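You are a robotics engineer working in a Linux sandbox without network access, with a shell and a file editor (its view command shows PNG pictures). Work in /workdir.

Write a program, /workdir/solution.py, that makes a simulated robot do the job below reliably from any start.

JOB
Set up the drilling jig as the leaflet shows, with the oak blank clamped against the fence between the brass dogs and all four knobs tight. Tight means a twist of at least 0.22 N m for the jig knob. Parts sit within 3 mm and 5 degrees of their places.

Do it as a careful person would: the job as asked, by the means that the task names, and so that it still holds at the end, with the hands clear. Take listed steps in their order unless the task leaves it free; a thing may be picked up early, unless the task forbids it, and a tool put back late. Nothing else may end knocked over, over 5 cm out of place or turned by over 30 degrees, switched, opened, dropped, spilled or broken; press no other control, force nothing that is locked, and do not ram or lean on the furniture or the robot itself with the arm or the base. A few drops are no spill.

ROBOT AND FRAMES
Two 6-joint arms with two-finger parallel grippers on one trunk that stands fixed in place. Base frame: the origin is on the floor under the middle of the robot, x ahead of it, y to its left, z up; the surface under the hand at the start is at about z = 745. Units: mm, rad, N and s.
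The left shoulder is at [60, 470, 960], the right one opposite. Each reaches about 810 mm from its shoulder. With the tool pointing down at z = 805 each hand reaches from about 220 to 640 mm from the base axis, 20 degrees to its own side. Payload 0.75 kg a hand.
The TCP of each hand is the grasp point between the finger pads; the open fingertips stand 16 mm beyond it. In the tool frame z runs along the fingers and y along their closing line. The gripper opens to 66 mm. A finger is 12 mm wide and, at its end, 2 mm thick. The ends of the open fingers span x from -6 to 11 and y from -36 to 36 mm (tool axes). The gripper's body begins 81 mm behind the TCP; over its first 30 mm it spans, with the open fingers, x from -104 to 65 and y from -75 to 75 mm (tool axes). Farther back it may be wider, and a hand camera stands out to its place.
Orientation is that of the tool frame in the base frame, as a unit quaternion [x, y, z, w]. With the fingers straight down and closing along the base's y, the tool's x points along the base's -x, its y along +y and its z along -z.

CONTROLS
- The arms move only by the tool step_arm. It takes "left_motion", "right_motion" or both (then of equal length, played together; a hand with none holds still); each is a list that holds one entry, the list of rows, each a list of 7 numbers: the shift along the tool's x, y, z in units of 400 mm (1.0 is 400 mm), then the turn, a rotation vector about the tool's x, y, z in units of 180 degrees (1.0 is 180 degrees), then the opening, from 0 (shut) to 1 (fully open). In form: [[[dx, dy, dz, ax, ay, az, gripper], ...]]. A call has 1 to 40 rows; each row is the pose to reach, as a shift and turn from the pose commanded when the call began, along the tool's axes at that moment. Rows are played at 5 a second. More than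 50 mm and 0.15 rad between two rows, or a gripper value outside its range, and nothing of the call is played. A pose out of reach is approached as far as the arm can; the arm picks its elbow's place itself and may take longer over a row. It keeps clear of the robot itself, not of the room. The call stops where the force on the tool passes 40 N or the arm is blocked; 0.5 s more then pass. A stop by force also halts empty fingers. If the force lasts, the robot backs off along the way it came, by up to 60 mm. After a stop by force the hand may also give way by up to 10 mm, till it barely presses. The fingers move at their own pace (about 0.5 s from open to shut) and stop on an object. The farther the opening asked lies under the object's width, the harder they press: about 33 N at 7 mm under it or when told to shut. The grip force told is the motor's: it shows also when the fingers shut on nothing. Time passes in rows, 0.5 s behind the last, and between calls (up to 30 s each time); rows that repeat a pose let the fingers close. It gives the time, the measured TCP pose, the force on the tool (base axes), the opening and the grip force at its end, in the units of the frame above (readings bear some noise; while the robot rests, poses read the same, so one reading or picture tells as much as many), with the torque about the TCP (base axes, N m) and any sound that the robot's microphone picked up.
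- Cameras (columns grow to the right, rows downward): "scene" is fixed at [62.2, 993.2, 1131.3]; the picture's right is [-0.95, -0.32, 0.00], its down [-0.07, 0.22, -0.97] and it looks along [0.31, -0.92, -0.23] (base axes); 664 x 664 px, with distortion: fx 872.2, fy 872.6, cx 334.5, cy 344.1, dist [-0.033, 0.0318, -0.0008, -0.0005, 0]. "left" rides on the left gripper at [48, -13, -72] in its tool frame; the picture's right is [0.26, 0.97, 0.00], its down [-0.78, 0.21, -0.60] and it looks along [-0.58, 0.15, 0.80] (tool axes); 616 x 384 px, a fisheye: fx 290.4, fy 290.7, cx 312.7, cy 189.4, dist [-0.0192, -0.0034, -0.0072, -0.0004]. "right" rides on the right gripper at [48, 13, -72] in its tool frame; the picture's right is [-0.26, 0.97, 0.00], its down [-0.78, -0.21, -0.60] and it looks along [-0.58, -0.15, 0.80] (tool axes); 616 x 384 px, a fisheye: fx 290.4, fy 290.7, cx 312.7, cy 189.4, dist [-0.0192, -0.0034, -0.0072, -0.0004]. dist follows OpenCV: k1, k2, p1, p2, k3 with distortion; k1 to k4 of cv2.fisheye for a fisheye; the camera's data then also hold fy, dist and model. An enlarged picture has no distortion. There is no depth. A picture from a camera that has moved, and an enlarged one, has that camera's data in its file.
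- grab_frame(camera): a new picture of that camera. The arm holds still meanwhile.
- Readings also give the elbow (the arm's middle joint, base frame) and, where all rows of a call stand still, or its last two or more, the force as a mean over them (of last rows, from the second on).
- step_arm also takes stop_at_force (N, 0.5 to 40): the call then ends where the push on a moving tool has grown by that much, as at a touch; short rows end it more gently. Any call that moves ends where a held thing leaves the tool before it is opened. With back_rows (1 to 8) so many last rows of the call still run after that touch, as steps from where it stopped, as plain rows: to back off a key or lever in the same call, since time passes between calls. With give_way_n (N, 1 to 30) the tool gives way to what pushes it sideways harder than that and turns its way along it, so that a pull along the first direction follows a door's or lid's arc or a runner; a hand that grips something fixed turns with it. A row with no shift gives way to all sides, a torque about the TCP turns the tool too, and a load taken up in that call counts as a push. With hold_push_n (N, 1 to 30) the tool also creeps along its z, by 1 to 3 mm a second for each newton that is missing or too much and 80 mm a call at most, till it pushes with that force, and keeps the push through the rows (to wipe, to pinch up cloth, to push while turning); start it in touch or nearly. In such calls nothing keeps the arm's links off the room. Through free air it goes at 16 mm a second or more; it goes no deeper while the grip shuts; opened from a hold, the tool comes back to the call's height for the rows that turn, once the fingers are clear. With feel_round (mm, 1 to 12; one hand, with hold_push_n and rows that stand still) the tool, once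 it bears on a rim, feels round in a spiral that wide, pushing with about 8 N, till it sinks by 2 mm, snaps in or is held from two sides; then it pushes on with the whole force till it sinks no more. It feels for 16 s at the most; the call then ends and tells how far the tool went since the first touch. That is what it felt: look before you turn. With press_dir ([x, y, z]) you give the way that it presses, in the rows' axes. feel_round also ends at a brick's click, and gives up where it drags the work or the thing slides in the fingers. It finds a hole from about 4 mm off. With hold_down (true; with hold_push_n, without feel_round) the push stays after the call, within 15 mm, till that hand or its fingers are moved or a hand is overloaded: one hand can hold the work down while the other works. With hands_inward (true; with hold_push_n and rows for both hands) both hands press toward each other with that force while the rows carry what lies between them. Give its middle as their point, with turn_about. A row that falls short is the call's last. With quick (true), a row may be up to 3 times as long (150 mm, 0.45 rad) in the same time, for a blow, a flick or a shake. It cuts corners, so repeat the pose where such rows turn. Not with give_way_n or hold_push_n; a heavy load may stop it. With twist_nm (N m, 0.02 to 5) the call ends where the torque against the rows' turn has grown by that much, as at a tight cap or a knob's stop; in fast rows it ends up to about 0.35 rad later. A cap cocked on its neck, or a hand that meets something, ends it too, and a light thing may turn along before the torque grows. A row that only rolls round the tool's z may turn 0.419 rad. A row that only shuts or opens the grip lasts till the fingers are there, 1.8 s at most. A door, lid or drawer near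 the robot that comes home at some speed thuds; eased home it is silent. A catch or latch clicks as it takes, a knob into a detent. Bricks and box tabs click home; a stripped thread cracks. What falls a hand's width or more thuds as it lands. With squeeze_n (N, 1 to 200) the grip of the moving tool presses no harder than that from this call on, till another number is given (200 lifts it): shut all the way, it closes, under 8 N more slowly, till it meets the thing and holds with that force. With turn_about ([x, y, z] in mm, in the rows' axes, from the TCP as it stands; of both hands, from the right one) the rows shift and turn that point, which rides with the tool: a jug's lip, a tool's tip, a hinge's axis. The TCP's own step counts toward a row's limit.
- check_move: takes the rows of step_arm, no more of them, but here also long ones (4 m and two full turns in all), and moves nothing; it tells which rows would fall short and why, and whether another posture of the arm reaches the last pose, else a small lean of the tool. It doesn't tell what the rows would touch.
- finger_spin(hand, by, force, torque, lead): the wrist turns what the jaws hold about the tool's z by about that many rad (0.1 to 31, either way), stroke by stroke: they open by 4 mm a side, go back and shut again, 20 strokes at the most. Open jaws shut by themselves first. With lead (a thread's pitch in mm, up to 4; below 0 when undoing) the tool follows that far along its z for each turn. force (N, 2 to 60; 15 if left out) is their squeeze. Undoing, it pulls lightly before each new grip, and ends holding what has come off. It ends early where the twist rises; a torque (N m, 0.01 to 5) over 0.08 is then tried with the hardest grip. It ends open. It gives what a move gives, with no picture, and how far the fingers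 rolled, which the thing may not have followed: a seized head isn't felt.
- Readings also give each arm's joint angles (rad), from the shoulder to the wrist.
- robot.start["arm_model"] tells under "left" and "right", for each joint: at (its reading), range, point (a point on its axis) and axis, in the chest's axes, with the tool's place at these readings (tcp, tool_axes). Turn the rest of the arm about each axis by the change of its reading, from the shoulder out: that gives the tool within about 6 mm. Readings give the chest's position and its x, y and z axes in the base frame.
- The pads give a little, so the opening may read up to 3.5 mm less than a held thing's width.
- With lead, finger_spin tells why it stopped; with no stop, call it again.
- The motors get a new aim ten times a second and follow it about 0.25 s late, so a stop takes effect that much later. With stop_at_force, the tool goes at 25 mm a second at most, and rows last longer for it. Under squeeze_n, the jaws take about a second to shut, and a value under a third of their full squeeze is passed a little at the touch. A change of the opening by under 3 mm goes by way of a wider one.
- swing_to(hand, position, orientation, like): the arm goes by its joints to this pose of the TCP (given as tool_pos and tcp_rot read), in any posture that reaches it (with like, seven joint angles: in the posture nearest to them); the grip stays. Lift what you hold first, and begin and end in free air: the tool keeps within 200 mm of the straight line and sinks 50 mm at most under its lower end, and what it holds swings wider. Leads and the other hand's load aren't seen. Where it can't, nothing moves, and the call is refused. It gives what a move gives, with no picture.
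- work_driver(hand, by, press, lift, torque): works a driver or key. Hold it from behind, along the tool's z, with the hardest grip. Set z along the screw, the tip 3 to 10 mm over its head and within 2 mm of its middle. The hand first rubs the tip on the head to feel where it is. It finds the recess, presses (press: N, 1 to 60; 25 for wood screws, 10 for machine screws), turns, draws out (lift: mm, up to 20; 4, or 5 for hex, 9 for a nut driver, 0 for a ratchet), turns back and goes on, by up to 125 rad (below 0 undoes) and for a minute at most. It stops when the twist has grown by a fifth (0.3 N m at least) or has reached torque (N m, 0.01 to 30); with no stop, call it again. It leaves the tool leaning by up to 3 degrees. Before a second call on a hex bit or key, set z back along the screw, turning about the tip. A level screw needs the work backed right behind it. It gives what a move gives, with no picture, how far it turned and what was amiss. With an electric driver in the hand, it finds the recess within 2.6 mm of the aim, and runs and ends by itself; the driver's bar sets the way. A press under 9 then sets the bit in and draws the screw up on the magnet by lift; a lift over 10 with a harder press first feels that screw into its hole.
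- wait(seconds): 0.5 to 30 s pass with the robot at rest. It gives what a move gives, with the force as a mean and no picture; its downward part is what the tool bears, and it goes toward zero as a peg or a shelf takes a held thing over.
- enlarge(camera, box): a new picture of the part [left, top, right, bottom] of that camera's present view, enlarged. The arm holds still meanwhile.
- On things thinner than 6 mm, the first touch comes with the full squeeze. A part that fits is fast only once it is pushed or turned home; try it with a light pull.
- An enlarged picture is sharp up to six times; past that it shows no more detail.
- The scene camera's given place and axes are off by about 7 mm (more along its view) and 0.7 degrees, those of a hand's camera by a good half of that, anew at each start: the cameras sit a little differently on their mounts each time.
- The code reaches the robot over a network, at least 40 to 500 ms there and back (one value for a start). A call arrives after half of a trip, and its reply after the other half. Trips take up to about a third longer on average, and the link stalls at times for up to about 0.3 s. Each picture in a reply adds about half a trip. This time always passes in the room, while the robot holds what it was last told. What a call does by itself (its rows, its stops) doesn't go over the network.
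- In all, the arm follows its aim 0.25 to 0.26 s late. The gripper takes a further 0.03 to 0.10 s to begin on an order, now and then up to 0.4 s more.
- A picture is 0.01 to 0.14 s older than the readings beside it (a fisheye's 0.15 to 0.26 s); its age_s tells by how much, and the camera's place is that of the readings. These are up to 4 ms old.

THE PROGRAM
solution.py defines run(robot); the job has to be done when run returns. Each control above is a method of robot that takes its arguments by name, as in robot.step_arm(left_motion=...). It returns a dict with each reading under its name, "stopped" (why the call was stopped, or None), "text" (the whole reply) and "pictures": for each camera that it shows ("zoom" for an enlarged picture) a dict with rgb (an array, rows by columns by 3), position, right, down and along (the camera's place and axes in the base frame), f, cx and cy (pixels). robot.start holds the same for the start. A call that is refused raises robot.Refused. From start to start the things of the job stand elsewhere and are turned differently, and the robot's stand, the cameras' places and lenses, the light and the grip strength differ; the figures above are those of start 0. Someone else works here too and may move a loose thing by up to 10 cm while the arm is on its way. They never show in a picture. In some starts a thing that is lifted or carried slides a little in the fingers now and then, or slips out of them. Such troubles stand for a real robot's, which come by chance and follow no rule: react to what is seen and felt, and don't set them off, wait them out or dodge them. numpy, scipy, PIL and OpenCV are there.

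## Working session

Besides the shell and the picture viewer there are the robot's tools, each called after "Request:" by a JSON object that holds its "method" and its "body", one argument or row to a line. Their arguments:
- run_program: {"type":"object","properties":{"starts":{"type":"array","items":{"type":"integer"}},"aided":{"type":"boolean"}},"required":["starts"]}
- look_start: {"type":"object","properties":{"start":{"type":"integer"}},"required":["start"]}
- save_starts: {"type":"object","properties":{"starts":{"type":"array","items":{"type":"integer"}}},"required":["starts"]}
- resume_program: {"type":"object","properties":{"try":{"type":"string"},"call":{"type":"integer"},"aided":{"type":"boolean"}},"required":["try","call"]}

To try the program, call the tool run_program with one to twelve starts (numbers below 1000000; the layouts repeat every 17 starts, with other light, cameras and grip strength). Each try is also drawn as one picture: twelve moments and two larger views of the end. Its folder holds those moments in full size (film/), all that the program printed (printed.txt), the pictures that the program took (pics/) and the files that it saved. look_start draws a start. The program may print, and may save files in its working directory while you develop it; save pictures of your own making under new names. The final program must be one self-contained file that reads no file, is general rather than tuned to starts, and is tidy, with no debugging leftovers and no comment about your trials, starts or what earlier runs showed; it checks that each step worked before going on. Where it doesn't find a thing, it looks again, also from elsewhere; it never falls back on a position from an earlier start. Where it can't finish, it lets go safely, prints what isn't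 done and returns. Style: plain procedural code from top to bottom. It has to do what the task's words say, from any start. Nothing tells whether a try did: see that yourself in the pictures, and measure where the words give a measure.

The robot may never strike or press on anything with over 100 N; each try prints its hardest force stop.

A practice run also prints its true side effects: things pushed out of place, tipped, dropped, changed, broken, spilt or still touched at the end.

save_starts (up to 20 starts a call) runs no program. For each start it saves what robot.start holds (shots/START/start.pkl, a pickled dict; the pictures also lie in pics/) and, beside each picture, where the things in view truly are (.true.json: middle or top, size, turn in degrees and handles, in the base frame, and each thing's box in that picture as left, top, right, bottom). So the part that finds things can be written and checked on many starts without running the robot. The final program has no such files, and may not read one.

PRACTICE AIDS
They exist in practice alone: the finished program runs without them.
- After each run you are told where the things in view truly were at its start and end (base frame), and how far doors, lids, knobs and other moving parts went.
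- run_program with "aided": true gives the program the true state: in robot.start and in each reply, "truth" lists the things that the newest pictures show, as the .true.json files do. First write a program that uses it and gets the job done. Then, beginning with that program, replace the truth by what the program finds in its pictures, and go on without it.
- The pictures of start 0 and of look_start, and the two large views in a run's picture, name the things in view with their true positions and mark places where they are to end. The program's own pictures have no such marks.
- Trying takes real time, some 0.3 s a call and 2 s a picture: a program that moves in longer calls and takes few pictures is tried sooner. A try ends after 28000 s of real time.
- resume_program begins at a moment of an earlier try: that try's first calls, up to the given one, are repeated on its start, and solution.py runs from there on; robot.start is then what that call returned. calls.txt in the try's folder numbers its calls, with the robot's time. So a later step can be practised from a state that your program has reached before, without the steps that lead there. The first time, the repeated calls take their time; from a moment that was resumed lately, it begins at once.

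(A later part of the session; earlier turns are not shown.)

```bash
cd /workdir; cat src/p2*.py
```

```text
# ---------------------------------------------------------------- shapes
# A part's frame lies in the middle of its underside, x along its length. An edge point is a
# row of: position, direction, the normals of its two faces and the way out of the part.

def edge_line(a, b, first, second, out, step):
    a, b = np.array(a, float), np.array(b, float)
    count = max(3, int(length(b - a) / step))
    points = a + (np.arange(count)[:, None] + 0.5) / count * (b - a)
    return np.hstack([points, np.tile(np.r_[(b - a) / length(b - a), first, second, out], (count, 1))])


def edge_ring(centre, radius, face=Z, hole=False, count=20):
    angles = np.arange(count) * 2 * np.pi / count
    radial = np.c_[np.cos(angles), np.sin(angles), 0 * angles]
    faces = np.tile(face, (count, 1))
    rest = (0 * radial, -radial) if hole else (radial, radial + faces)
    return np.hstack([centre + radius * radial, np.cross(Z, radial), faces, *rest])


def edge_box(half_x, half_y, height, step):
    half, rows = np.array([half_x, half_y, height / 2]), []
    for k in range(3):
        i, j = (k + 1) % 3, (k + 2) % 3
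        along = np.eye(3)[k] * (half[k] - 1)
        for first in (np.eye(3)[i], -np.eye(3)[i]):
            for second in (np.eye(3)[j], -np.eye(3)[j]):
                middle = height / 2 * Z + (first + second) * (half - 0.15)
                rows.append(edge_line(middle - along, middle + along, first, second, first + second, step))
    return np.vstack(rows)


def edge_rim(centre, half_x, half_y, step, hole):
    corners = np.array(centre) + np.array([[-1, -1, 0], [1, -1, 0], [1, 1, 0], [-1, 1, 0]]) * [half_x, half_y, 0]
    return np.vstack([edge_line(corners[k], corners[(k + 1) % 4], Z, *((0 * Z, -out) if hole else (out, out)), step)
                      for k, out in enumerate((-Y, X, Y, -X))])


def edge_holes(places, radius, height):
    return [edge_ring(np.array([x, 0, z]), radius, face, True, 12) for x in places for z, face in ((height, Z), (0, -Z))]


def knob_outline(z, face):
    angles = np.arange(48) * np.pi / 24
    radius = 18.6 + 2.3 * np.cos(6 * angles)
    points = np.c_[radius * np.cos(angles), radius * np.sin(angles), 0 * angles + z]
    along = np.roll(points, -1, 0) - np.roll(points, 1, 0)
    along /= np.linalg.norm(along, axis=1)[:, None]
    out = np.cross(along, Z)
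    return np.hstack([points, along, np.tile(face, (48, 1)), out, out])


STUDS = [(70, -120, 79), (70, 120, 79), (-22, -55, 75), (-22, 55, 75)]

# edges; rods (x, y, radius, bottom, top) whose outline depends on the view;
# solids (x, y, half length, half width or 0 if round, bottom, top); period of the part's symmetry
SHAPES = {
    'plate': dict(edges=np.vstack([edge_rim((0, 0, 30), 99.85, 149.85, 7, False), edge_rim((29, 0, 30), 25.6, 25.6, 4, True)]
                                  + [edge_ring(np.array([x, side * y, 30]), radius, Z, True)
                                     for x, y, radius in ((30, 90.2, 9.9), (-70, 55, 8.45)) for side in (-1, 1)]),
                  rods=[(x, y, 4, 33, top - 2) for x, y, top in STUDS],
                  solids=[(0, 0, 100, 150, 0, 30)] + [(x, y, 4, 0, 30, top) for x, y, top in STUDS],
                  period=2 * np.pi),
    'strip': dict(edges=edge_box(50, 4, 8, 4), rods=[], solids=[(0, 0, 50, 4, 0, 8)], period=np.pi),
    'insert': dict(edges=edge_box(25, 25, 18, 3), rods=[], solids=[(0, 0, 25, 25, 0, 18)], period=np.pi / 2),
    'inlay': dict(edges=edge_rim((0, 0, 18), 25.6, 25.6, 3, False), rods=[], solids=[(0, 0, 25, 25, 0, 18)], period=np.pi / 2),
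    'fence': dict(edges=np.vstack([edge_box(150, 14, 36, 6)] + edge_holes((-120, 120), 4.9, 36)), rods=[],
                  solids=[(0, 0, 150, 14, 0, 36)], period=np.pi),
    'blank': dict(edges=edge_box(80, 25, 18, 4), rods=[], solids=[(0, 0, 80, 25, 0, 18)], period=np.pi),
    'arm': dict(edges=np.vstack([edge_box(60, 12, 14, 4)] + edge_holes((0, -48), 5.1, 14)), rods=[],
                solids=[(0, 0, 60, 12, 0, 14)], period=2 * np.pi),
    'dog': dict(edges=np.vstack([edge_ring(39.6 * Z, 9.1, count=28), edge_ring(0.4 * Z, 9.1, -Z)]), rods=[(0, 0, 9.5, 3, 37)],
                solids=[(0, 0, 9.5, 0, 0, 40)], period=0),
    'post': dict(edges=np.vstack([edge_ring(36 * Z, 7.9), edge_ring(0.3 * Z, 7.8, -Z), edge_ring(43.6 * Z, 4.2, count=10)]),
                 rods=[(0, 0, 8, 2, 34), (0, 0, 4.4, 37, 43)], solids=[(0, 0, 8, 0, 0, 36), (0, 0, 4.4, 0, 36, 45)], period=0),
    'washer': dict(edges=np.vstack([edge_ring(2 * Z, 12, count=32), edge_ring(0 * Z, 12, -Z, count=32)] + edge_holes((0,), 4.5, 2)),
                   rods=[], solids=[(0, 0, 12, 0, 0, 2)], period=0),
    'knob': dict(edges=np.vstack([knob_outline(21.6, Z), knob_outline(12.5, -Z), edge_ring(23 * Z, 5.8, Z, True, 24),
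                                  edge_ring(23 * Z, 4.2, Z, True, 16), edge_ring(0 * Z, 10.5, -Z)]),
                 rods=[(0, 0, 10.5, 1, 9)], solids=[(0, 0, 10.5, 0, 0, 12), (0, 0, 20.5, 0, 12, 23)], period=np.pi / 3),
}

# cross-sections of a finger in the tool frame: z, least x, greatest x, inner and outer y beyond half the opening
FINGER = np.array([[16, -2.5, 7.8, 0, 2], [0, -9.5, 12, 0.5, 10], [-27, -21, 19, 3, 23],
                   [-41, -27, 28, 4, 28], [-62, -27, 28, 4, 28]], float)


def outline(kind, eye):
    """The edge points of a part that face an eye (in the part's frame), and which are on its silhouette."""
    rows = [SHAPES[kind]['edges']]
    for x, y, radius, bottom, top in SHAPES[kind]['rods']:
        towards = np.array([eye[0] - x, eye[1] - y, 0])
        if length(towards) > radius + 1:
            for side in (-1, 1):
                out = rot(side * np.arccos(radius / length(towards)) * Z) @ towards / length(towards)
                foot = np.array([x, y, 0]) + radius * out
                rows.append(edge_line(foot + bottom * Z, foot + top * Z, towards / length(towards), 0 * Z, out, 3.0))
    rows = np.vstack(rows)
    sight = eye - rows[:, :3]
    sight /= np.linalg.norm(sight, axis=1)[:, None]
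    first, second = (sight * rows[:, 6:9]).sum(1), (sight * rows[:, 9:12]).sum(1)
    rim = np.minimum(first, second) <= 0
    seen = (np.maximum(first, second) > 0) & (rim | (np.minimum(first, second) > 0.2)) & (np.abs((sight * rows[:, 3:6]).sum(1)) < 0.96)
    if kind == 'knob':
        at_grip = rows[:, :2] + sight[:, :2] * ((14 - rows[:, 2:3]) / np.maximum(sight[:, 2:], 0.05))
        seen &= (rows[:, 2] > 12) | (np.linalg.norm(at_grip, axis=1) > 20)
    return rows[seen], rim[seen] | (kind == 'plate')


def shadowed(points, eye, things):
    """Which points the eye cannot see behind the solids of the given (kind, pose) pairs."""
    hidden = np.zeros(len(points), bool)
    for kind, T in things:
        local = inv(T)
        origin = apply(local, eye)
        ray = apply(local, points) - origin + 1e-9
        for x, y, half_x, half_y, bottom, top in SHAPES[kind]['solids']:
            reach = np.array([half_x, half_y or half_x]) + 0.7
            a = (np.r_[[x, y] - reach, bottom + 0.4] - origin) / ray
            b = (np.r_[[x, y] + reach, top - 0.4] - origin) / ray
            enter, leave = np.minimum(a, b).max(1), np.maximum(a, b).min(1)
            hidden |= (enter < leave) & (enter < 0.99) & (leave > 0)
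    return hidden


# ---------------------------------------------------------------- pictures

def project(view, points):
    Q = apply(inv(view['camera']), points)
    radius = np.hypot(Q[..., 0], Q[..., 1]) + 1e-9
    angle = np.arctan2(radius, Q[..., 2])
    square, k = np.minimum(angle * angle, 1.5), view['dist']
    scale = angle * (1 + square * (k[0] + square * (k[1] + square * (k[2] + square * k[3])))) / radius
    return np.stack([Q[..., 0] * scale * view['f'] + view['cx'], Q[..., 1] * scale * view['fy'] + view['cy']], -1)


def sample(image, uv, outside=0):
    uv = np.asarray(uv, np.float32)
    if uv.ndim == 2:
        return sample(image, uv[None], outside)[0]
    return cv2.remap(image, uv[..., 0], uv[..., 1], cv2.INTER_LINEAR, borderValue=outside)


def aim_view(view):
    view['tool'] = true_pose(view['hand'], view['q'])
    view['camera'] = view['tool'] @ ARMS[view['hand']]['mount'] @ ARMS[view['hand']]['lens']


def past_fingers(view):
    mask = cv2.erode((cv2.blur(view['rgb'].max(2), (5, 5)) > 6).astype(np.uint8), np.ones((9, 9), np.uint8))
    for side in (-1, 1):
        corners = [project(view, apply(view['tool'], [[x, side * (view['width'] / 2 + y), z + 0.7]
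                                                     for x in (x0 - 1, x1 + 1) for y in (y0 - 0.8, y1 + 1)]))
                   for z, x0, x1, y0, y1 in FINGER]
        for pair in zip(corners, corners[1:]):
            cv2.fillConvexPoly(mask, cv2.convexHull(np.round(np.vstack(pair)).astype(np.int32)), 0)
    return mask


def make_view(h, picture):
    """A picture with its camera's calibrated pose and a mask of the pixels that show the room."""
    arm = ARMS[h]
    view = {key: picture[key] for key in ('rgb', 'f', 'fy', 'cx', 'cy', 'dist')}
    axes = Rotation.from_matrix(np.array([picture['right'], picture['down'], picture['along']]).T).as_matrix()
    T, J = chain(h, arm['q'], True)
    lens = arm.setdefault('lens', inv(T) @ pose(picture['position'], axes))
    crept = gap(T, pose(picture['position'], axes) @ inv(lens))
    arm['q'] = arm['q'] + np.linalg.solve(J, crept)
    view.update(hand=h, q=arm['q'], width=arm['width'], still=length(crept[:3]) < 1.0)
    aim_view(view)
    dark = (cv2.GaussianBlur(view['rgb'], (0, 0), 1).max(2) < 66).astype(np.uint8)
    labels = cv2.connectedComponents(cv2.morphologyEx(dark, cv2.MORPH_OPEN, np.ones((3, 3), np.uint8)))[1]
    border = np.unique(np.r_[labels[-1], labels[:, 0], labels[:, -1]])
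    blocked = np.isin(labels, border[border > 0]).astype(np.uint8)
    view['clear'] = 1 - cv2.dilate(blocked, np.ones((7, 7), np.uint8))
    view['open'] = past_fingers(view)
    return view


def look(h):
    """A picture from one hand; it is taken again if the arm was still creeping."""
    for _ in range(2):
        view = make_view(h, WORLD['robot'].grab_frame(camera=h)['pictures'][h])
        if view['still']:
            break
    return view


def ramp(value, zero, one):
    return np.clip((value - zero) / (one - zero), 0, 1)


def likeness(view, kind):
    """For each pixel, from 0 to 1, how well its colour, taken relative to the mat's, suits a kind of
    thing. Where the red is overexposed, the warmth is guessed from the other two colours."""
    image = cv2.GaussianBlur(view['rgb'], (0, 0), 0.8).astype(np.float32)
    if kind == 'plate':
        pale = image.min(2)
        return ramp(pale / np.percentile(pale[view['clear'] > 0], 88), 0.66, 0.86).astype(np.float32)
    red, green, blue = np.log(image / ARMS[view['hand']]['tint'] + 0.03).transpose(2, 0, 1)
    light, warm, yellow = (red + green + blue) / 3, red - green, green - blue
    warm = np.where(image[..., 0] > 248, np.maximum(warm, np.minimum(0.8 * yellow, 0.3)), warm)
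    crimson, brass = ramp(warm - yellow, 0.35, 0.65), ramp(yellow - 0.5 * warm, 0.3, 0.5)
    oak = ramp(yellow, 0.1, 0.18) * ramp(warm, 0.08, 0.16) * ramp(warm, 0.46, 0.38) * (1 - brass)
    return {'mat': lambda: ramp(np.hypot(warm, yellow), 0.11, 0.06) * ramp(np.abs(light), 0.55, 0.4),
            'arm': lambda: crimson,
            'dog': lambda: brass,
            'post': lambda: ramp(-warm - yellow, 0.35, 0.7),
            'fence': lambda: ramp(warm, 0.26, 0.37) * (1 - crimson) * (1 - brass),
            'knob': lambda: ramp(-light, 0.35, 0.65) * ramp(np.hypot(warm - 0.08, yellow), 0.3, 0.18),
            'washer': lambda: ramp(warm - yellow, 0.04, 0.1) * ramp(np.abs(warm + yellow), 0.17, 0.09) * ramp(light, -0.6, -0.4),
            }.get(kind, lambda: oak)().astype(np.float32)


def mask_for(view, kind):
    """Knobs and washers can look as dark as the fingers, so they go by the fingers' known shape."""
    return view['open' if kind in ('knob', 'washer') else 'clear']


def edge_offsets(image, mask, uv, normal, reach, signed):
    """How far along its normal each edge point lies from the nearest strong edge of the picture,
    whether there is one, and how much brighter its inner side is (from -1 to 1)."""
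    steps = np.arange(-reach - 1.5, reach + 1.51, 0.5)
    line = uv[:, None] + steps[None, :, None] * normal[:, None]
    along = np.c_[-normal[:, 1], normal[:, 0]][:, None]
    profile = (sample(image, line - along) + sample(image, line) + sample(image, line + along)) / 3
    change = profile[:, :-4] - profile[:, 4:]
    strength = np.maximum(change, 0) * 60 if signed else np.linalg.norm(change, axis=2) / 2
    middle, steps = strength[:, 1:-1], steps[3:-3]
    peak = (middle >= strength[:, :-2]) & (middle > strength[:, 2:]) & (sample(mask, line[:, 3:-3]) > 0)
    score = peak * np.minimum(middle, 40) * np.exp(-(steps / reach) ** 2)
    best, rows = score.argmax(1), np.arange(len(uv))
    a, b, c = (strength[rows, best + k] for k in range(3))
    glare = 0 * b if signed else np.tanh(change[rows, best + 1].mean(1) / 60)
    return steps[best] + 0.25 * (a - c) / np.minimum(a - 2 * b + c, -1e-6), (score.max(1) > 0) & (b > 5), glare


def edge_terms(kind, member, T, view, image, reach, others):
    """Offsets of the edges of a part, which sits at member in the frame T, in one view; and their derivatives
    by a twist in that frame and by glare, which widens whatever is bright. A grey image is a colour's likeness."""
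    eye = view['camera'][:3, 3]
    rows, rim = outline(kind, apply(inv(T @ member), eye))
    rows = rows[rim] if image.ndim == 2 else rows
    rows = rows @ np.kron(np.eye(5), member[:3, :3].T) + np.r_[member[:3, 3], np.zeros(12)]
    points = apply(T, rows[:, :3])
    uv = project(view, points)
    mask = mask_for(view, kind)
    keep = (sample(mask, uv) > 0) & (uv.min(1) > 3) & np.all(uv < np.array(mask.shape[::-1]) - 4, 1)
    keep &= ~shadowed(points, eye, [other for other in others if other[0] != kind or kind != 'fence'])
    if not keep.any():
        return np.zeros((0, 7)), np.zeros(0), np.zeros(0, bool), len(rows)
    total, rows, points, uv = len(rows), rows[keep], points[keep], uv[keep]
    slope = np.stack([(project(view, points + 0.1 * T[:3, k]) - uv) / 0.1 for k in range(3)], 2)
    along, out = (np.einsum('nij,nj->ni', slope, rows[:, k:k + 3]) for k in (3, 12))
    normal = np.c_[-along[:, 1], along[:, 0]] / (np.linalg.norm(along, axis=1)[:, None] + 1e-9)
    normal *= np.where((normal * out).sum(1) < 0, -1, 1)[:, None]
    pull = np.einsum('ni,nij->nj', normal, slope)
    offsets, found, glare = edge_offsets(image, mask, uv, normal, reach, image.ndim == 2)
    return np.c_[pull, np.cross(rows[:, :3], pull), glare], offsets, found, total


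def fit(kind, start, views, spread, reaches, others=(), frame=None, by_colour=0, riders=()):
    """Fit a part's edges to the views. Spread: how far (mm, degrees) it may lie from the start, in
    the axes of frame (the base's by default). The first by_colour rounds use the colour's outline.
    Riders: kinds and places of parts that are fixed to it."""
    axes = start[:3, :3] if frame is None else frame[:3, :3].T @ start[:3, :3]
    root = np.diag([0, 0, 0, 0, 0, 0, 1 / 0.4])
    root[:6, :6] = np.kron(np.eye(2), axes) / (np.array(spread) * [1, 1, 1, DEG, DEG, DEG])[:, None]
    prior, T = root.T @ root, start
    images = [likeness(view, kind) for view in views] if by_colour else None
    for k, reach in enumerate(reaches):
        if k == by_colour:
            images = [view['rgb'].astype(np.float32) for view in views]
        terms = [edge_terms(*member, T, view, image, reach, others)
                 for view, image in zip(views, images) for member in [(kind, pose()), *riders]]
        J, offsets, found = (np.concatenate([term[n] for term in terms]) for n in range(3))
        away = inv(start) @ T
        away, d = np.r_[away[:3, 3], turn_of(away[:3, :3]), 0], np.zeros(7)
        for width in (1.0, 0.5, 0.3, 0.25, 0.25):
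            weight = found / (1 + ((offsets - J @ d) / (width * reach)) ** 2) ** 2 / (0.3 * reach) ** 2
            information = J.T @ (J * weight[:, None]) + prior
            d = np.linalg.solve(information, J.T @ (weight * offsets) - prior @ away)
        T = T @ twist(d[:6])
    good = int((found & (np.abs(offsets - J @ d) < 0.9)).sum())
    return dict(pose=T, good=good, match=good / max(len(found), 1), seen=len(found) / max(sum(t[3] for t in terms), 1),
                covariance=np.linalg.inv(information)[:6, :6], glare=d[6])


def from_above(views, kind, z, low, high, cell):
    """A map of the colour's likeness on the level z, averaged over the views, and how often each cell is seen."""
    xs, ys = np.meshgrid(np.arange(low[0], high[0], cell), np.arange(low[1], high[1], cell))
    points = np.stack([xs, ys, 0 * xs + z], -1)
    total, count = np.zeros(xs.shape, np.float32), np.zeros(xs.shape, np.float32)
    for view in views:
        uv = project(view, points)
        sight = view['camera'][:3, 3] - points
        weight = sample(mask_for(view, kind), uv) * (sight[..., 2] / np.linalg.norm(sight, axis=2)) ** 4
        total += weight * sample(likeness(view, kind), uv)
        count += weight
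    return total / np.maximum(count, 1e-6), count


def ring_map(views, z, low, high, cell):
    """A map of how well the edges round each place on the level z form a washer's rim and hole, in the best view.
    Bare steel mirrors its surroundings, so its colour tells little."""
    xs, ys = np.meshgrid(np.arange(low[0], high[0], cell), np.arange(low[1], high[1], cell))
    points, best = np.stack([xs, ys, 0 * xs + z], -1), np.zeros(xs.shape, np.float32)
    steps = np.arange(-12, 13) * cell
    offsets = steps + 1j * steps[:, None] + 1e-9
    ring = sum(share * np.exp(-(np.abs(offsets) - radius) ** 2) for radius, share in ((12, 1.0), (4.5, 0.7)))
    kernel = ring / ring.sum() * (offsets / np.abs(offsets)) ** 2
    for view in views:
        uv = project(view, points)
        image = sample(np.log(view['rgb'].astype(np.float32) + 20), uv)
        slope = ((cv2.Sobel(image, -1, 1, 0) + 1j * cv2.Sobel(image, -1, 0, 1)) ** 2).sum(2) * sample(view['open'], uv)
        slope /= np.abs(slope) + 0.3
        score = cv2.filter2D(slope.real, -1, kernel.real) + cv2.filter2D(slope.imag, -1, kernel.imag)
        sight = view['camera'][:3, 3] - points
        best = np.maximum(best, score * ramp(sight[..., 2] / np.linalg.norm(sight, axis=2), 0.4, 0.85))
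    return best.astype(np.float32)


def footprint(half_x, half_y, yaw, cell, rim):
    """A kernel that averages over a rectangle (or disc) and subtracts the mean of a rim around it."""
    size = int((np.hypot(half_x, half_y) + 1.5 * rim) / cell) + 1
    xs, ys = np.meshgrid(*[np.arange(-size, size + 1) * cell] * 2)
    u, v = xs * np.cos(yaw) + ys * np.sin(yaw), ys * np.cos(yaw) - xs * np.sin(yaw)
    beyond = np.maximum(np.abs(u) - half_x, np.abs(v) - half_y) if half_y else np.hypot(u, v) - half_x
    inside, around = (beyond < 0) & (beyond > -2 * rim), (beyond > 0.2 * rim) & (beyond < 1.2 * rim)
    return (inside / inside.sum() - 0.7 * around / around.sum()).astype(np.float32)


def peaks(image, half_x, half_y, yaws, low, cell, rim, most, least):
    """The best places (score, x, y, yaw) for a footprint in a map."""
    scores = np.array([cv2.filter2D(image, -1, footprint(half_x, half_y, yaw, cell, rim), borderType=cv2.BORDER_CONSTANT)
                       for yaw in yaws])
    best, found = scores.max(0), []
    while len(found) < most and best.max() > least:
        row, column = np.unravel_index(best.argmax(), best.shape)
        found.append((float(best[row, column]), low[0] + column * cell, low[1] + row * cell, yaws[scores[:, row, column].argmax()]))
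        cv2.circle(best, (int(column), int(row)), int(max(0.6 * half_x, 20) / cell), -1.0, -1)
    return found


def search_plate(view, others=()):
    """Find the plate anywhere in a view, also with a camera that is some degrees off."""
    low, high = (250, -650), (800, 350)
    pale, count = from_above([view], 'plate', MAT + 30, low, high, 5)
    pale = np.where(count > 0.02, pale, 0.5).astype(np.float32)
    fits = []
    for _, x, y, yaw in peaks(pale, 100, 150, np.arange(-36, 37, 6) * DEG, low, 5, 22, 4, 0.2):
        for dx, dy in ((0, 0), (15, 0), (-15, 0), (30, 0), (-30, 0), (0, 20), (0, -20)):
            start = pose([x + dx, y + dy, MAT], rot(yaw * Z))
            fits.append(fit('plate', start, [view], (40, 40, 20, 4, 4, 8), (24, 18, 14, 10, 7, 5, 4, 3, 2, 2), others, by_colour=5))
            if fits[-1]['match'] > 0.7 and fits[-1]['good'] > 120:
                return fits[-1]
    best = max(fits, key=lambda f: f['good'], default=None)
    return best if best and best['match'] > 0.55 and best['good'] > 70 else None
```

```bash
cd /workdir; cat src/p3.py src/p4.py
```

```text
# ---------------------------------------------------------------- clearance and travel

MAP_LOW, MAP_SIZE = np.array([50, -950]), (1700, 900)


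def block(low, high, step):
    """Points on the faces of a box."""
    grid = np.stack(np.meshgrid(*[np.linspace(a, b, int((b - a) / step) + 2) for a, b in zip(low, high)]), -1).reshape(-1, 3)
    return grid[np.any(np.isclose(grid, low) | np.isclose(grid, high), 1)]


def finger_points():
    slices = []
    for z in np.r_[np.arange(16, -30, -2.0), np.arange(-30, -63, -4.0)]:
        x0, x1, y0, y1 = (np.interp(-z, -FINGER[:, 0], FINGER[:, k]) for k in range(1, 5))
        ring = block((x0, y0, 0), (x1, y1, 9), 4)
        slices.append(ring[np.isclose(ring[:, 2], 3)] * [1, 1, 0] + z * Z)
    return np.vstack(slices)


ONE_FINGER = finger_points()
BODY = np.vstack([block((-22, -75, -111), (22, 75, -68), 10), block((22, -26, -111), (65, 26, -81), 9),
                  block((38, -25, -90), (60, 25, -68), 7), block((-104, -30, -125), (-22, 30, -81), 10),
                  block((-38, -40, -240), (38, 40, -111), 14)])


def fingers(opening):
    one = ONE_FINGER + opening / 2 * Y
    return np.vstack([one, one * [1, -1, 1]])


def solid_corners(solid):
    x, y, half_x, half_y, bottom, top = solid
    if half_y:
        rim = np.array([[-1, -1], [1, -1], [1, 1], [-1, 1]]) * [half_x, half_y]
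    else:
        rim = half_x * np.c_[np.cos(np.arange(16) * np.pi / 8), np.sin(np.arange(16) * np.pi / 8)]
    return np.vstack([np.c_[rim + [x, y], np.full(len(rim), z)] for z in (bottom, top)])


def part_points(kind):
    shape = SHAPES[kind]
    return np.vstack([shape['edges'][:, :3]] + [solid_corners(solid) for solid in shape['solids']])


def things(*left_out):
    """Kind and pose of the plate and of every part that lies somewhere known."""
    return [(p['kind'], p['pose']) for p in [WORLD['plate']] + PARTS
            if p['pose'] is not None and not any(p is other for other in left_out)]


def raise_map(heights, corners, z):
    hull = cv2.convexHull((corners[:, :2] - MAP_LOW).astype(np.float32))[:, 0]
    x0, y0 = np.maximum(hull.min(0).astype(int) - 1, 0)
    x1, y1 = np.maximum(hull.max(0).astype(int) + 2, 0)
    window = heights[y0:y1, x0:x1]
    if window.size:
        inside = np.zeros(window.shape, np.uint8)
        cv2.fillConvexPoly(inside, np.round((hull - [x0, y0]) * 16).astype(np.int32), 1, shift=4)
        np.maximum(window, inside * np.float32(z), out=window)


def height_map(items, leaflet=True):
    """How high the room reaches over each square millimetre, with the given things in it."""
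    heights = np.full(MAP_SIZE, TABLE, np.float32)
    heights[:, :170 - MAP_LOW[0]] = 840
    (x0, y0), (x1, y1) = WORLD['mat']
    raise_map(heights, np.array([[x0, y0], [x1, y0], [x1, y1], [x0, y1]]), MAT)
    for rise in range(0, 280 * leaflet, 10):
        foot, middle = x1 + 5 + 0.55 * rise, (y0 + y1) / 2
        raise_map(heights, np.array([[x, middle + y] for x in (foot, foot + 200) for y in (-230, 230)]), TABLE + rise + 10)
    for kind, T in items:
        for solid in SHAPES[kind]['solids']:
            corners = apply(T, solid_corners(solid))
            raise_map(heights, corners, corners[:, 2].max())
    return heights


def widened(heights, margin):
    return cv2.dilate(heights, cv2.getStructuringElement(cv2.MORPH_ELLIPSE, (2 * margin + 1,) * 2))


def headroom(heights, points):
    cells = np.clip(np.round(points[:, :2] - MAP_LOW).astype(int), 0, np.array(MAP_SIZE[::-1]) - 1)
    return float((points[:, 2] - heights[cells[:, 1], cells[:, 0]]).min())


def joints_near(h, T):
    """Joints for T, or for the nearest pose towards the shoulder that the arm reaches."""
    back = (SHOULDER[h] - T[:3, 3]) * [1, 1, 0]
    for distance in (0, 4, 8, 14, 20, 30, 45):
        q = joints_for(h, shifted(T, back / length(back) * distance))
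        if q is not None:
            return q
    return None


def moving_points(h):
    arm = ARMS[h]
    points = [fingers(arm['opening'])[::4], BODY[::2]]
    if arm['held']:
        points.append(apply(arm['held']['grip'], part_points(arm['held']['kind'])))
    return np.vstack(points)


def travel(h, goal, opening=None):
    """Rise as far as the way needs, swing across by the joints and sink onto the goal pose."""
    arm, other = ARMS[h], 'left' if h == 'right' else 'right'
    if not ARMS[other]['parked']:
        park(other)
    arm['parked'] = False
    return cross(h, goal, opening)


def cross(h, goal, opening=None):
    arm = ARMS[h]
    heights, points, start = widened(height_map(things()), 12), moving_points(h), true_pose(h)
    last, route = joints_near(h, goal), None
    if last is None:
        return False
    lowest = min(start[2, 3], goal[2, 3])
    for level in lowest + np.arange(0, 260, 15):
        up, down = (joints_near(h, shifted(T, max(level - T[2, 3], 0) * Z)) for T in (start, goal))
        if up is None or down is None:
            continue
        route = [up, down, last]
        count = int(np.abs(down - up).max() / 0.04) + 2
        if all(headroom(heights, apply(true_pose(h, up + (down - up) * s), points)) > 14 for s in np.linspace(0, 1, count)):
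            break
    route = [q for q, before in zip(route or [last], [arm['q']] + (route or [])) if np.abs(q - before).max() > 0.002]
    arrived = not route or not drive(h, route, 26.0 if arm['held'] else 38.0, opening, rest=2)['stopped']
    if arm['adrift']:
        resync(h, arm['command'])
    return arrived


def busy_hand():
    return 'left' if ARMS['right']['parked'] else 'right'


def park(h):
    side = np.sign(SHOULDER[h][1])
    cross(h, hand_pose([300, side * 440, 990], -side * 10 * DEG))
    ARMS[h]['parked'] = True


# ---------------------------------------------------------------- calibration

def viewpoint(h, target, distance, yaw, tilt, roll=0.0):
    """The tool pose from which the camera sees the target in the free space above the fingers."""
    T = hand_pose(target, yaw, tilt, roll)
    side = 13 * np.sign(-SHOULDER[h][1])
    return T @ pose(-(LENS + side * Y) - distance * np.array([-0.33, -side * 0.007, 0.94]))


def bearing(h, point):
    return np.arctan2(point[1] - SHOULDER[h][1], point[0] - SHOULDER[h][0])


def add_sighting(view, found):
    relative = inv(view['camera']) @ found['pose']
    back = inv(relative)
    carry = np.block([[back[:3, :3], np.cross(back[:3, 3], back[:3, :3].T).T], [np.zeros((3, 3)), back[:3, :3]]])
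    noise = carry @ np.diag([0.15] * 3 + [0.0005] * 3) ** 2 @ carry.T
    covariance = found['covariance'] + noise
    arm = ARMS[view['hand']]
    arm['sightings'].append((view['q'], arm['lens'] @ relative, np.linalg.cholesky(np.linalg.inv(covariance)).T))


def solve_errors():
    """Find the errors of both arms, and the plate's place, that explain all sightings of the plate."""
    scale = np.array([0.04] * 6 + [4.0] * 3 + [0.007] * 3 + [5.0] * 3 + [0.007] * 3)
    plate = WORLD['plate']

    def residuals(x):
        plate['pose'] = pose([x[0], x[1], MAT], rot(x[2] * Z))
        back, rows = inv(plate['pose']), [x[3:]]
        for h, errors in zip(ARMS, x[3:].reshape(2, 18)):
            set_errors(h, errors * scale)
            for q, relative, root in ARMS[h]['sightings']:
                D = back @ true_pose(h, q) @ ARMS[h]['mount'] @ relative
                rows.append(root @ np.r_[D[:3, 3], cv2.Rodrigues(D[:3, :3])[0].ravel()])
        return np.concatenate(rows)

    x = np.concatenate([[*plate['pose'][:2, 3], heading(plate['pose'])]] + [arm['errors'] / scale for arm in ARMS.values()])
    for _ in range(3):
        r = residuals(x)
        J = np.array([(residuals(x + 1e-3 * e) - r) / 1e-3 for e in np.eye(len(x))]).T
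        x = x - np.linalg.lstsq(J, r, rcond=None)[0]
    return np.linalg.norm(residuals(x)[36:].reshape(-1, 6), axis=1)


def calibration_poses(h, count):
    """Reachable, clear and widely differing poses from which an arm's camera sees the plate."""
    random = np.random.default_rng(1)
    centre = apply(WORLD['plate']['pose'], [0, 0, 30])
    heights, points = widened(height_map(things()), 25), moving_points(h)
    options = []
    for _ in range(2500):
        target = centre + random.uniform([-50, -70, 0], [30, 70, 0])
        T = viewpoint(h, target, random.uniform(190, 380), bearing(h, centre) + random.uniform(-100, 100) * DEG,
                      random.uniform(-30, 48) * DEG, random.uniform(-28, 28) * DEG)
        q = joints_for(h, T, 0.08)
        if q is not None and 900 < T[2, 3] < 1060 and T[0, 3] > 260 and abs(q[3]) < 1.2 and headroom(heights, apply(T, points)) > 55:
            options.append((q, T))
    weight, chosen = np.array([3, 2, 1.5, 1.2, 1.5, 0.8]), [ARMS[h]['q']]
    poses = []
    while options and len(poses) < count:
        q, T = options.pop(int(np.argmax([min(length((q - c) * weight) for c in chosen) for q, _ in options])))
        chosen.append(q)
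        poses.append((q, T))
    return poses


def calibrate(h, count):
    arm, views = ARMS[h], []
    poses = calibration_poses(h, count)
    while poses:
        travel(h, poses.pop(int(np.argmin([np.abs(q - arm['q']).max() for q, _ in poses])))[1])
        view = look(h)
        found = fit('plate', WORLD['plate']['pose'], [view], (15, 15, 15, 3, 3, 3), (16, 10, 6, 4, 3, 2, 2), by_colour=3)
        if found['match'] < 0.7:
            found = search_plate(view)
        if found and found['good'] > 60:
            add_sighting(view, found)
            misfit = solve_errors()
        views.append(view)
    print('calibrated', h, len(arm['sightings']), misfit)  # dev
    return views


def inspect(h, target, distance, yaw=0.0, steepest=-15):
    """Go where the camera sees the target from about that far, as steeply as the reach allows, and look."""
    heights, points = widened(height_map(things()), 12), moving_points(h)
    for tilt in range(steepest, 46, 10):
        for turn in (0, 0.5, 1):
            T = viewpoint(h, target, distance, yaw + turn * wrap(bearing(h, target) - yaw), tilt * DEG)
            if joints_for(h, T, 0.03) is not None and headroom(heights, apply(T, points)) > 20:
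                travel(h, T)
                return look(h)
    return None


def views_of(targets, distance, yaw=0.0, steepest=-15):
    """Look at each target, with the nearer hand or else the other."""
    views = []
    for target in targets:
        near, far = ('left', 'right') if target[1] > 0 else ('right', 'left')
        views.append(inspect(near, target, distance, yaw, steepest) or inspect(far, target, distance, yaw, steepest))
    return [view for view in views if view]


# ---------------------------------------------------------------- finding things

MAT_HALF = np.array([170.0, 400.0])
TABLE_BEYOND = np.array([[-45.0, -75.0], [70.0, 340.0]])
STOCK = {'fence': 1, 'blank': 1, 'insert': 1, 'arm': 2, 'dog': 2, 'post': 2, 'knob': 4, 'washer': 4}


def learn_tint(h, views):
    """The mat's colour in one camera, taken from all round the plate."""
    band = apply(WORLD['plate']['pose'], [[x, side * y, 0] for x in range(-200, 100, 10) for y in (175, 240, 310) for side in (-1, 1)])
    colours = []
    for view in views:
        uv = project(view, band)
        colours.append(sample(view['rgb'], uv)[sample(view['clear'], uv) > 0])
    ARMS[h]['tint'] = np.median(np.vstack(colours), 0).astype(np.float32)


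def measure_mat(views):
    low, high = WORLD['mat'] + [[-120], [120]]
    green, count = from_above(views, 'mat', MAT, low, high, 3)
    green = np.where(count > 0.02, green, 0.4).astype(np.float32)
    for _, x, y, _ in peaks(green, MAT_HALF[0] - 3, MAT_HALF[1] - 3, [0.0], low, 3, 12, 1, 0.2):
        WORLD['mat'] = np.array([x, y]) + [-MAT_HALF, MAT_HALF]


def rests(kind):
    """The ways a part can lie on a level surface: its pose about the middle of its footprint, the
    footprint's half sizes (the second is 0 where it is round) and its height."""
    solids = np.array(SHAPES[kind]['solids'])
    ways = [(pose(), solids[:, 2].max(), solids[:, 3].max(), solids[:, 5].max())]
    if kind == 'washer':
        return [(pose(8 * Z), 12, 0, 18)] + ways
    for turn in {'dog': [90 * Y], 'post': [90 * Y], 'knob': [90 * Y, 50 * Y, 180 * Y]}.get(kind, [90 * X]):
        points = SHAPES[kind]['edges'][:, :3] @ rot(turn * DEG).T
        low, high = points.min(0), points.max(0)
        half = (high - low) / 2
        ways.append((pose(half[2] * Z - (low + high) / 2, rot(turn * DEG)), half[0], half[1] * (kind != 'knob'), 2 * half[2]))
    return ways


def middle_of(kind, T):
    return apply(T, SHAPES[kind]['solids'][-1][5] / 2 * Z)


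def within(point, kind, T):
    """Whether another part with its middle at the point would have to overlap this one."""
    _, _, half_x, half_y, _, top = np.array(SHAPES[kind]['solids']).max(0)
    x, y, z = apply(inv(T), point)
    return kind not in ('plate', 'strip') and abs(x) < half_x + 5 and abs(y) < (half_y or half_x) + 5 and -12 < z < top + 10 * (kind == 'washer')


def best_views(kind, T, views, count):
    def worth(view):
        uv = project(view, apply(T, SHAPES[kind]['edges'][::3, :3]))
        return (sample(mask_for(view, kind), uv) > 0).mean() / length(view['camera'][:3, 3] - T[:3, 3])
    return [view for view in sorted(views, key=worth)[::-1][:count] if worth(view) > 0]


def filled(kind, T, views, others):
    """How much of the part's supposed picture has its colour."""
    points = np.vstack([solid_corners(solid) for solid in SHAPES[kind]['solids']])
    centre = points.mean(0)
    points = apply(T, np.vstack([centre + (points - centre) * share for share in (0.45, 0.6, 0.75)]))
    values, others = [], [other for other in others if other[0] != 'plate' or kind != 'inlay']
    for view in views:
        uv = project(view, points)
        seen = (sample(mask_for(view, kind), uv) > 0) & ~shadowed(points, view['camera'][:3, 3], others)
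        values += list(sample(likeness(view, kind), uv)[seen])
    return float(np.mean(values)) if values else 0.0


def belief(kind, match, fill):
    """How sure a find is, from the shares of its edges and of its colour that are there.
    A vivid colour tells much; bare steel may show none."""
    sure = match * min(1.0, fill / 0.45) + 0.15 * (kind in ('dog', 'post', 'arm')) * ramp(fill, 0.5, 0.75)
    return max(sure, (match - 0.12) * (kind == 'washer'))


def try_place(kind, start, views, others):
    """Fit a part from a rough pose: lying level, or else leaning on something."""
    size = 290 / min(length(view['camera'][:3, 3] - start[:3, 3]) for view in views)
    level, leaning, half = (15, 15, 0.7, 0.4, 0.4, 15), (15, 15, 6, 15, 15, 15), np.ptp(part_points(kind), axis=0) / 2
    tips = [about(start[:3, 3], np.r_[0, 0, min(0.45, 12 / half[1 - k]) * half[1 - k], sign * min(0.45, 12 / half[1 - k]) * start[:3, k]]) @ start
            for k in (0, 1) for sign in (-1, 1)]
    best = dict(score=-1.0)
    for T, spread, enough in [(start, level, 1.0), (start, leaning, 0.85)] + [(T, leaning, 0.7) for T in tips if start[2, 2] > 0.9]:
        for by_colour in (3, 0) if kind == 'washer' else (3,):
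            if best['score'] < enough and (len(views) > 1 or spread is level):
                found = fit(kind, T, views, spread, (max(10, 8 * size), 7, 5, 3, 3, 2, 2)[1 - by_colour // 3:], others, by_colour=by_colour)
                found['score'] = found['match'] * min(1, found['good'] / 25, 0.4 + 2 * found['seen']) - 0.06 * (spread is leaning)
                if kind == 'washer':
                    eyes = apply(inv(found['pose']), [view['camera'][:3, 3] for view in views])
                    found['score'] *= ramp((eyes[:, 2] / np.linalg.norm(eyes, axis=1)).max(), 0.4, 0.65)
                best = max(best, found, key=lambda f: f['score'])
    return best


def likely_places(kind, views, z, half_x, half_y, low, high):
    """Places and headings on the level z where the colours suit a footprint, or the edges a washer."""
    yaws = np.arange(0, np.pi / 2 if half_x == half_y else np.pi, min(0.3, 8 / half_x)) if half_y else [0.0]
    found = peaks(from_above(views, kind, z, low, high, 2)[0], half_x, half_y, yaws, low, 2, 6, STOCK[kind] + 3, 0.22)
    if kind == 'washer':
        found += peaks(ring_map(views, z, low, high, 1.25), 1, 0, yaws, low, 1.25, 6, 14, 0.33)
    return [place[1:] for place in found]


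def look_alikes(kind, rest):
    """The turns of a resting part that its footprint does not tell apart."""
    if kind == 'knob':
        return np.arange(2 if abs(rest[2, 2]) > 0.9 else 12) * np.pi / 6
    return (0, np.pi) if kind == 'arm' or (kind == 'post' and rest[2, 2] < 0.5) else (0,)


def search(kind, views, low, high, levels, most):
    """Parts of a kind that lie at about these levels within a rectangle and are not known yet, the surest first."""
    others, candidates = things(), []
    ground = height_map([(p['kind'], p['pose']) for p in [WORLD['plate']] + mounted()], leaflet=kind == 'washer')
    for level, (way, (rest, half_x, half_y, height)) in product(levels, enumerate(rests(kind))):
        for x, y, yaw in likely_places(kind, views, level + height / 2, half_x, half_y, low, high):
            floor = -headroom(ground, np.array([[x, y, 0]]))
            middle = np.array([x, y, floor + height / 2])
            taken = others + [(kind, T) for score, T, _ in candidates if score > 0.85]
            if abs(floor - level) > 14 or any(within(middle, *thing) for thing in taken):
                continue
            for turn in look_alikes(kind, rest):
                start = pose([x, y, floor], rot((yaw + turn) * Z)) @ rest
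                near = best_views(kind, start, views, 3)
                if near:
                    found = try_place(kind, start, near, others)
                    doubts = sum(k == kind and length(p - middle_of(kind, found['pose'])) < 12 for k, p in WORLD['refuted'])
                    candidates.append((found['score'] * 0.8 ** doubts * (0.95 if way else 1), found['pose'], near))
    chosen = []
    for _ in range(most):
        scores = [dict(score=belief(kind, score, filled(kind, T, near, others)), pose=T) for score, T, near in candidates
                  if not any(within(middle_of(kind, T), *thing) for thing in others)]
        if scores:
            chosen.append(max(scores, key=lambda found: found['score']))
            others.append((kind, chosen[-1]['pose']))
    return chosen


def mounted():
    return [part for part in PARTS if part['home'] is not None]


def loose(kind):
    return [part for part in PARTS if part['kind'] == kind and part['pose'] is not None and part['home'] is None]


def missing(kind):
    """The parts of a kind that are neither in a hand nor at a known place."""
    return [p for p in PARTS if p['kind'] == kind and p['pose'] is None and not any(arm['held'] is p for arm in ARMS.values())]


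def locate(kinds, views, bounds, least, levels=(MAT - 3,)):
    """Give the missing parts the places that the views show within the bounds; says whether none is missing then."""
    bounds = np.clip(bounds, *(WORLD['mat'] + TABLE_BEYOND))
    for kind in kinds:
        parts = missing(kind)
        for part, found in zip(parts, search(kind, views, *bounds, levels, len(parts)) if parts and views else []):
            print('  found', kind, found['pose'][:3, 3], 'tilt %.0f score %.2f' % (np.degrees(np.arccos(min(1, found['pose'][2, 2]))), found['score']))  # dev
            if found['score'] > least:
                part['pose'] = found['pose']
    return not any(missing(kind) for kind in kinds)


def add_strips():
    """The washers lie in pairs on thin strips of wood, which the fingers have to miss."""
    washers = [part['pose'][:3, 3] for part in loose('washer')]
    for k, a in enumerate(washers):
        for b in washers[:k]:
            if length(a - b) < 85:
                PARTS.append(new_part('strip', pose([*(a + b)[:2] / 2, MAT], rot(np.arctan2(*(a - b)[1::-1]) * Z))))


def new_part(kind, T=None):
    """Home: its pose in the plate's frame once it is mounted. Failed: the grasps that did not work on it."""
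    return dict(kind=kind, pose=T, home=None, failed=[], staged=0, nudged=0)


def round_the_plate(offsets):
    return [np.r_[WORLD['plate']['pose'][:2, 3] + offset, MAT] for offset in offsets]


def first_survey():
    return views_of(round_the_plate([(70, 300), (-70, 300), (-200, 300), (-200, 70), (-200, -100), (-190, -340), (-50, -380), (90, -340)]), 290)


def second_survey():
    return views_of(round_the_plate([(40, -420), (-130, -420), (-130, -240), (40, -220), (-20, 0), (-170, -10), (-140, 220), (30, 220),
                                     (40, 390), (-140, 390)]), 250, 0.3)


def side_survey():
    return views_of(round_the_plate([(100, 470), (-30, 470), (-170, 470), (-170, 630), (-30, 630), (100, 630)]), 270, -0.3)


def look_for(kind, last=None):
    """Seek a missing part: round the place where it was last, then all over the mat, then beside it."""
    levels, count, views = (MAT - 3, MAT + 30, MAT + 48, MAT + 66), len(missing(kind)), []
    if last is not None:
        centre = np.r_[last[:2, 3], MAT]
        for yaw, offsets in ((0.0, [(-20, 45, 0), (20, -45, 0)]), (0.5, [(70, 60, 0), (-80, 60, 0), (-80, -60, 0), (70, -60, 0)])):
            views += views_of(centre + offsets, 250, yaw)
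            reach = 135 + np.array(SHAPES[kind]['solids'])[:, 2].max()
            locate([kind], views, centre[:2] + [[-reach], [reach]], 0.6, levels)
            if len(missing(kind)) < count:
                break
    for survey, margin, least in ((first_survey, 90, 0.6), (second_survey, 90, 0.53), (side_survey, 400, 0.48)):
        if len(missing(kind)) == count:
            views += survey()
            locate([kind], views, WORLD['mat'] + [[-margin], [margin]], least, levels)
    WORLD['log'] += [('search', view, 'plate', WORLD['plate'].copy()) for view in views]  # dev
    return len(missing(kind)) < count
```

```bash
cd /workdir; cat src/p5.py
```

```text
# ---------------------------------------------------------------- choosing grasps

# width between the pads; heights of the fingertips and of the pads' contact in the
# part's frame; places along the part
HOLDS = {
    'insert': dict(width=50, depths=[(10, 14)], along=[0]),
    'fence': dict(width=28, depths=[(12, 24), (20, 28)], along=[0, 15, 30]),
    'blank': dict(width=50, depths=[(7, 12.5)], along=[0, 15, 30]),
    'arm': dict(width=24, depths=[(2.5, 8), (6.5, 10.5)], along=[-12, -30, 10, 30]),
    'dog': dict(width=19, depths=[(23, 31)], along=[0]),
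    'post': dict(width=16, depths=[(21, 28)], along=[0]),
    'washer': dict(width=24, depths=[(-3, 1), (0.8, 1)], along=[0]),
    'knob': dict(width=37, depths=[(9, 17)], along=[0]),
}
TILTS = (0, 8, 15, 22, 30, 37, 45, -10, -20, -30, -45)
MARGINS = {10: 0.0, 6: 0.5, 3: 1.5, 1: 3.5}
EASY = 4.4
FIRST_TURN = 40 * DEG


def grasp_at(along, yaw, tilt, tip, contact):
    """The tool's pose in a part's frame, with the lowest corner of the fingertips at the height tip."""
    corner = 5.2 * abs(np.sin(tilt))
    back = max((contact - tip - corner) / np.cos(tilt), 1.5)
    height = tip + corner + back * np.cos(tilt)
    return hand_pose([along, 0, height], yaw, tilt) @ pose([-2.6, 0, back - 16])


def grasps(kind):
    """Ways to hold a part: a cost, the tool's pose in the part's frame, the width between the
    pads and whether the hold is exact enough to put the part in."""
    hold, options = HOLDS[kind], []
    _, _, half_x, half_y, _, top = SHAPES[kind]['solids'][-1]
    for k, (tip, contact) in enumerate(hold['depths']):
        for n, along in enumerate(hold['along']):
            for yaw in {'arm': (0, np.pi), 'knob': (np.pi / 6,)}.get(kind, (0,)):
                for tilt in TILTS:
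                    G = grasp_at(along if kind == 'arm' else -along * np.sign(tilt), yaw, tilt * DEG, tip, contact)
                    if kind == 'knob' and not tilt:
                        G[:2, 3] = 0
                    body = apply(G, BODY)
                    over = (np.abs(body[:, 0]) < half_x + 8) & (np.abs(body[:, 1]) < (half_y or half_x) + 8)
                    if (tilt or not along or kind == 'arm') and not np.any(over & (body[:, 2] < top + 7)):
                        cost = (6 if kind == 'washer' else 0.8) * k + (0.4 if kind == 'arm' else 1.0) * n + (abs(tilt) / 18) ** 1.5 + (tilt < 0) * 0.3
                        options.append(dict(cost=cost, pose=G, width=hold['width'], exact=True, scrapes=0 < tip < 1))
    return options + [dict(cost=cost, pose=G, width=width, exact=False) for cost, G, width in rough_grasps(kind)]


def rough_grasps(kind):
    """Cost, pose and width of the holds that only serve to set a part down anew: where it lies on its side,
    leans on something or is hard to reach."""
    _, _, half_x, half_y, _, top = SHAPES[kind]['solids'][-1]
    if kind in ('dog', 'post'):
        return [(2.0, hand_pose([0, 0, 22], 0, tilt * DEG) @ pose([-2.6, 0, -11]), HOLDS[kind]['width'])
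                for tilt in (-110, -90, -70, 70, 90, 110)]
    if kind == 'knob':
        return [(2.5, hand_pose([0, 0, 17], 0, tilt * DEG) @ pose([-2.6, 0, -9]), 41) for tilt in range(-150, 151, 15)]
    options, aside = [], min(0.6 * half_x, 30)
    for roll, along, yaw, tilt in product(np.array([-90, -35, -15, -7, 0, 7, 15, 35, 90]) * DEG, (0, -aside, aside),
                                          (0, np.pi)[:1 + (kind == 'arm')], (0, 0.35, -0.35)):
        held = min(top, 16) if abs(roll) < 0.5 else top
        width = 2 * half_y * np.cos(roll) + held * abs(np.sin(roll))
        depth = 3 - half_y / 2 if abs(roll) > 1 else 3 + abs(roll) * 3
        G = pose([along, 0, top - held / 2], rot(roll * X)) @ hand_pose([0, 0, 0], yaw, tilt) @ pose([-2.6, 0, depth - 16])
        if abs(roll) < 0.5:
            G = shifted(G, (top - (held - 2 if roll else 6) - apply(G, fingers(width + 4))[:, 2].min()) * Z)
        options.append((3.0 + abs(along) / 30 + abs(tilt), G, width))
    return options * bool(half_y)


GRASPS = {kind: grasps(kind) for kind in HOLDS}


def variants(kind, T, any_turn=False):
    """The poses that look the same as T, or that serve as well."""
    period = 0 if any_turn else SHAPES[kind]['period']
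    if not period:
        level = np.cross(T[:3, 2], Z)
        if length(level) > 0.3:
            T = T @ spin(np.arctan2(-level @ T[:3, 0], level @ T[:3, 1]))
        period = np.pi / 12
    return [T @ spin(k * period) for k in range(round(2 * np.pi / period))]


def clearance_maps(items):
    heights = height_map(items)
    return {margin: widened(heights, margin) for margin in MARGINS}


def crowding(maps, T, opening):
    """A cost for how near the hand at T comes to its surroundings; infinite where it does not fit."""
    room = headroom(maps[6], apply(T, BODY))
    if room < 4:
        return np.inf
    tips = apply(T, fingers(opening))
    for margin, cost in MARGINS.items():
        if headroom(maps[margin], tips) > 0.5:
            return cost + max(0, 14 - room) / 8
    return np.inf


def strain(h, T):
    """A cost for the arm's posture at T; infinite where it does not reach with some play."""
    q = joints_for(h, T, 0.03) if T[2, 2] < -0.55 and abs(T[2, 1]) < 0.68 else None
    if q is None or joints_for(h, shifted(T, 45 * Z)) is None:
        return np.inf
    return 3 * max(0, 0.85 - q[2]) + 4 * abs(T[2, 1]) + 0.15 * abs(q[5]) + 2 * max(0, abs(q[5]) - 2.7) + 0.3 * abs(q[3])


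def holds_at(kind, T, maps, keys=None, turn=0.0):
    """For each hand and grasp that works on a part at T, and on through a turn, the cost and the look-alike pose to use."""
    options, alike = {}, variants(kind, T, bool(turn))
    for h, k in keys or [(h, k) for h in ARMS for k in range(len(GRASPS[kind]))]:
        grasp, best = GRASPS[kind][k], np.inf
        for cost, V in sorted(((strain(h, V @ grasp['pose']), V) for V in alike), key=lambda option: option[0]):
            if cost >= best:
                break
            cost += crowding(maps, V @ grasp['pose'], grasp['width'] + 4)
            if turn:
                end = V @ spin(turn) @ grasp['pose']
                cost = max(cost, strain(h, end) + crowding(maps, end, grasp['width'] + 4))
            if cost < best:
                best, options[h, k] = cost, (cost, V)
    return options


def carry_plan(part, sources, targets):
    """The cheapest grasp that works at both ends of a carry."""
    plans = [dict(cost=GRASPS[part['kind']][k]['cost'] + cost + targets[h, k][0] + 1.5 * part['failed'].count((h, k)),
                  part=part, hand=h, key=(h, k), grasp=GRASPS[part['kind']][k], source=source, target=targets[h, k][1])
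             for (h, k), (cost, source) in sources.items() if (h, k) in targets]
    return min(plans, key=lambda plan: plan['cost'], default=dict(cost=np.inf))


def free_spots(kind, rest, maps, count):
    """Places on the mat or the plate with room for a part that rests so, spread evenly."""
    low, high = WORLD['mat']
    footing = apply(rest, part_points(kind))[::3] * [1, 1, 0]
    period = 2 * np.pi if rest[2, 2] < 0.5 else min(SHAPES[kind]['period'], np.pi) * bool(SHAPES[kind]['solids'][0][3])
    places = [[x, y, MAT] for x in np.arange(low[0] + 25, high[0] - 24, 15) for y in np.arange(low[1] + 25, high[1] - 24, 15)]
    if kind == 'insert':
        places += list(apply(WORLD['plate']['pose'], [[-68, 0, 30], [-62, -112, 30], [-62, 112, 30]]))
    spots = []
    for place in places:
        for yaw in np.arange(0, period + 0.01, np.pi / 6):
            T = pose(place, rot(yaw * Z))
            points = apply(T, footing)
            if headroom(maps[10], points) > -1 and np.all(points[:, :2] > low + 4) and np.all(points[:, :2] < high - 4):
                spots.append(T)
    chosen, apart = [], np.full(len(spots), np.inf)
    turns = 2 * np.pi / (period or 1)
    marks = np.array([[*T[:3, 3] * [1, 1, 9], 70 * np.cos(turns * heading(T)), 70 * np.sin(turns * heading(T))] for T in spots])
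    for _ in range(min(count, len(spots))):
        chosen.append(int(apart.argmax()))
        apart = np.minimum(apart, np.linalg.norm(marks - marks[chosen[-1]], axis=1))
    return [spots[k] for k in chosen]


def leaning(kind, roll):
    """A bar's pose on one long edge, from which it falls flat when let go."""
    half_y = SHAPES[kind]['solids'][0][3]
    return pose([0, np.sign(roll) * half_y * (np.cos(roll) - 1), half_y * abs(np.sin(roll))], rot(roll * X))


def staging_plan(part, sources, targets, maps):
    """Set a part down where it can be taken anew: by the other hand, or the right way up."""
    kind, plans = part['kind'], []
    rolls = (0,) if any(GRASPS[kind][k]['exact'] for _, k in sources) or not SHAPES[kind]['solids'][0][3] else (0, 25, -25, 50, -50)
    for spot in free_spots(kind, pose(), maps, 60):
        onward = carry_plan(new_part(kind), holds_at(kind, spot, maps, list(targets)), targets)['cost']
        for roll in rolls if onward < np.inf else ():
            first = carry_plan(part, sources, holds_at(kind, spot @ leaning(kind, roll * DEG), maps, list(sources)))
            plans.append(dict(first, cost=0.6 * first['cost'] + onward + 2, lands=spot))
    if kind in ('dog', 'post', 'knob') and part['pose'][2, 2] < 0.5 and all(plan['cost'] > 14 for plan in plans):
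        rest = rests(kind)[1][0]
        for spot in free_spots(kind, rest, maps, 60):
            there = holds_at(kind, spot @ rest, maps)
            onward = carry_plan(new_part(kind), there, holds_at(kind, spot, maps, list(there)))['cost'] if there else np.inf
            first = carry_plan(part, sources, there)
            plans.append(dict(first, cost=0.6 * first['cost'] + onward + 6, lands=spot @ rest))
    return min(plans, key=lambda plan: plan['cost'], default=dict(cost=np.inf))


def seats(kind, goal, maps):
    """The holds that are exact enough to put a part in at its goal."""
    exact = [(h, k) for h in ARMS for k, grasp in enumerate(GRASPS[kind]) if grasp['exact']]
    return holds_at(kind, goal, maps, exact, -FIRST_TURN * (kind == 'knob'))


def plan_for(part, goal):
    """Carry a part to its goal with one grasp if that is easy, or else by way of another place."""
    kind, maps = part['kind'], clearance_maps(things(part))
    sources, targets = holds_at(kind, part['pose'], maps), seats(kind, goal, maps)
    best = carry_plan(part, sources, targets)
    if best['cost'] > EASY and kind != 'washer' and sources and targets:
        staged = staging_plan(part, sources, targets, maps)
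        if staged['cost'] + 2 * part['staged'] < best['cost']:
            return staged
    return best
```

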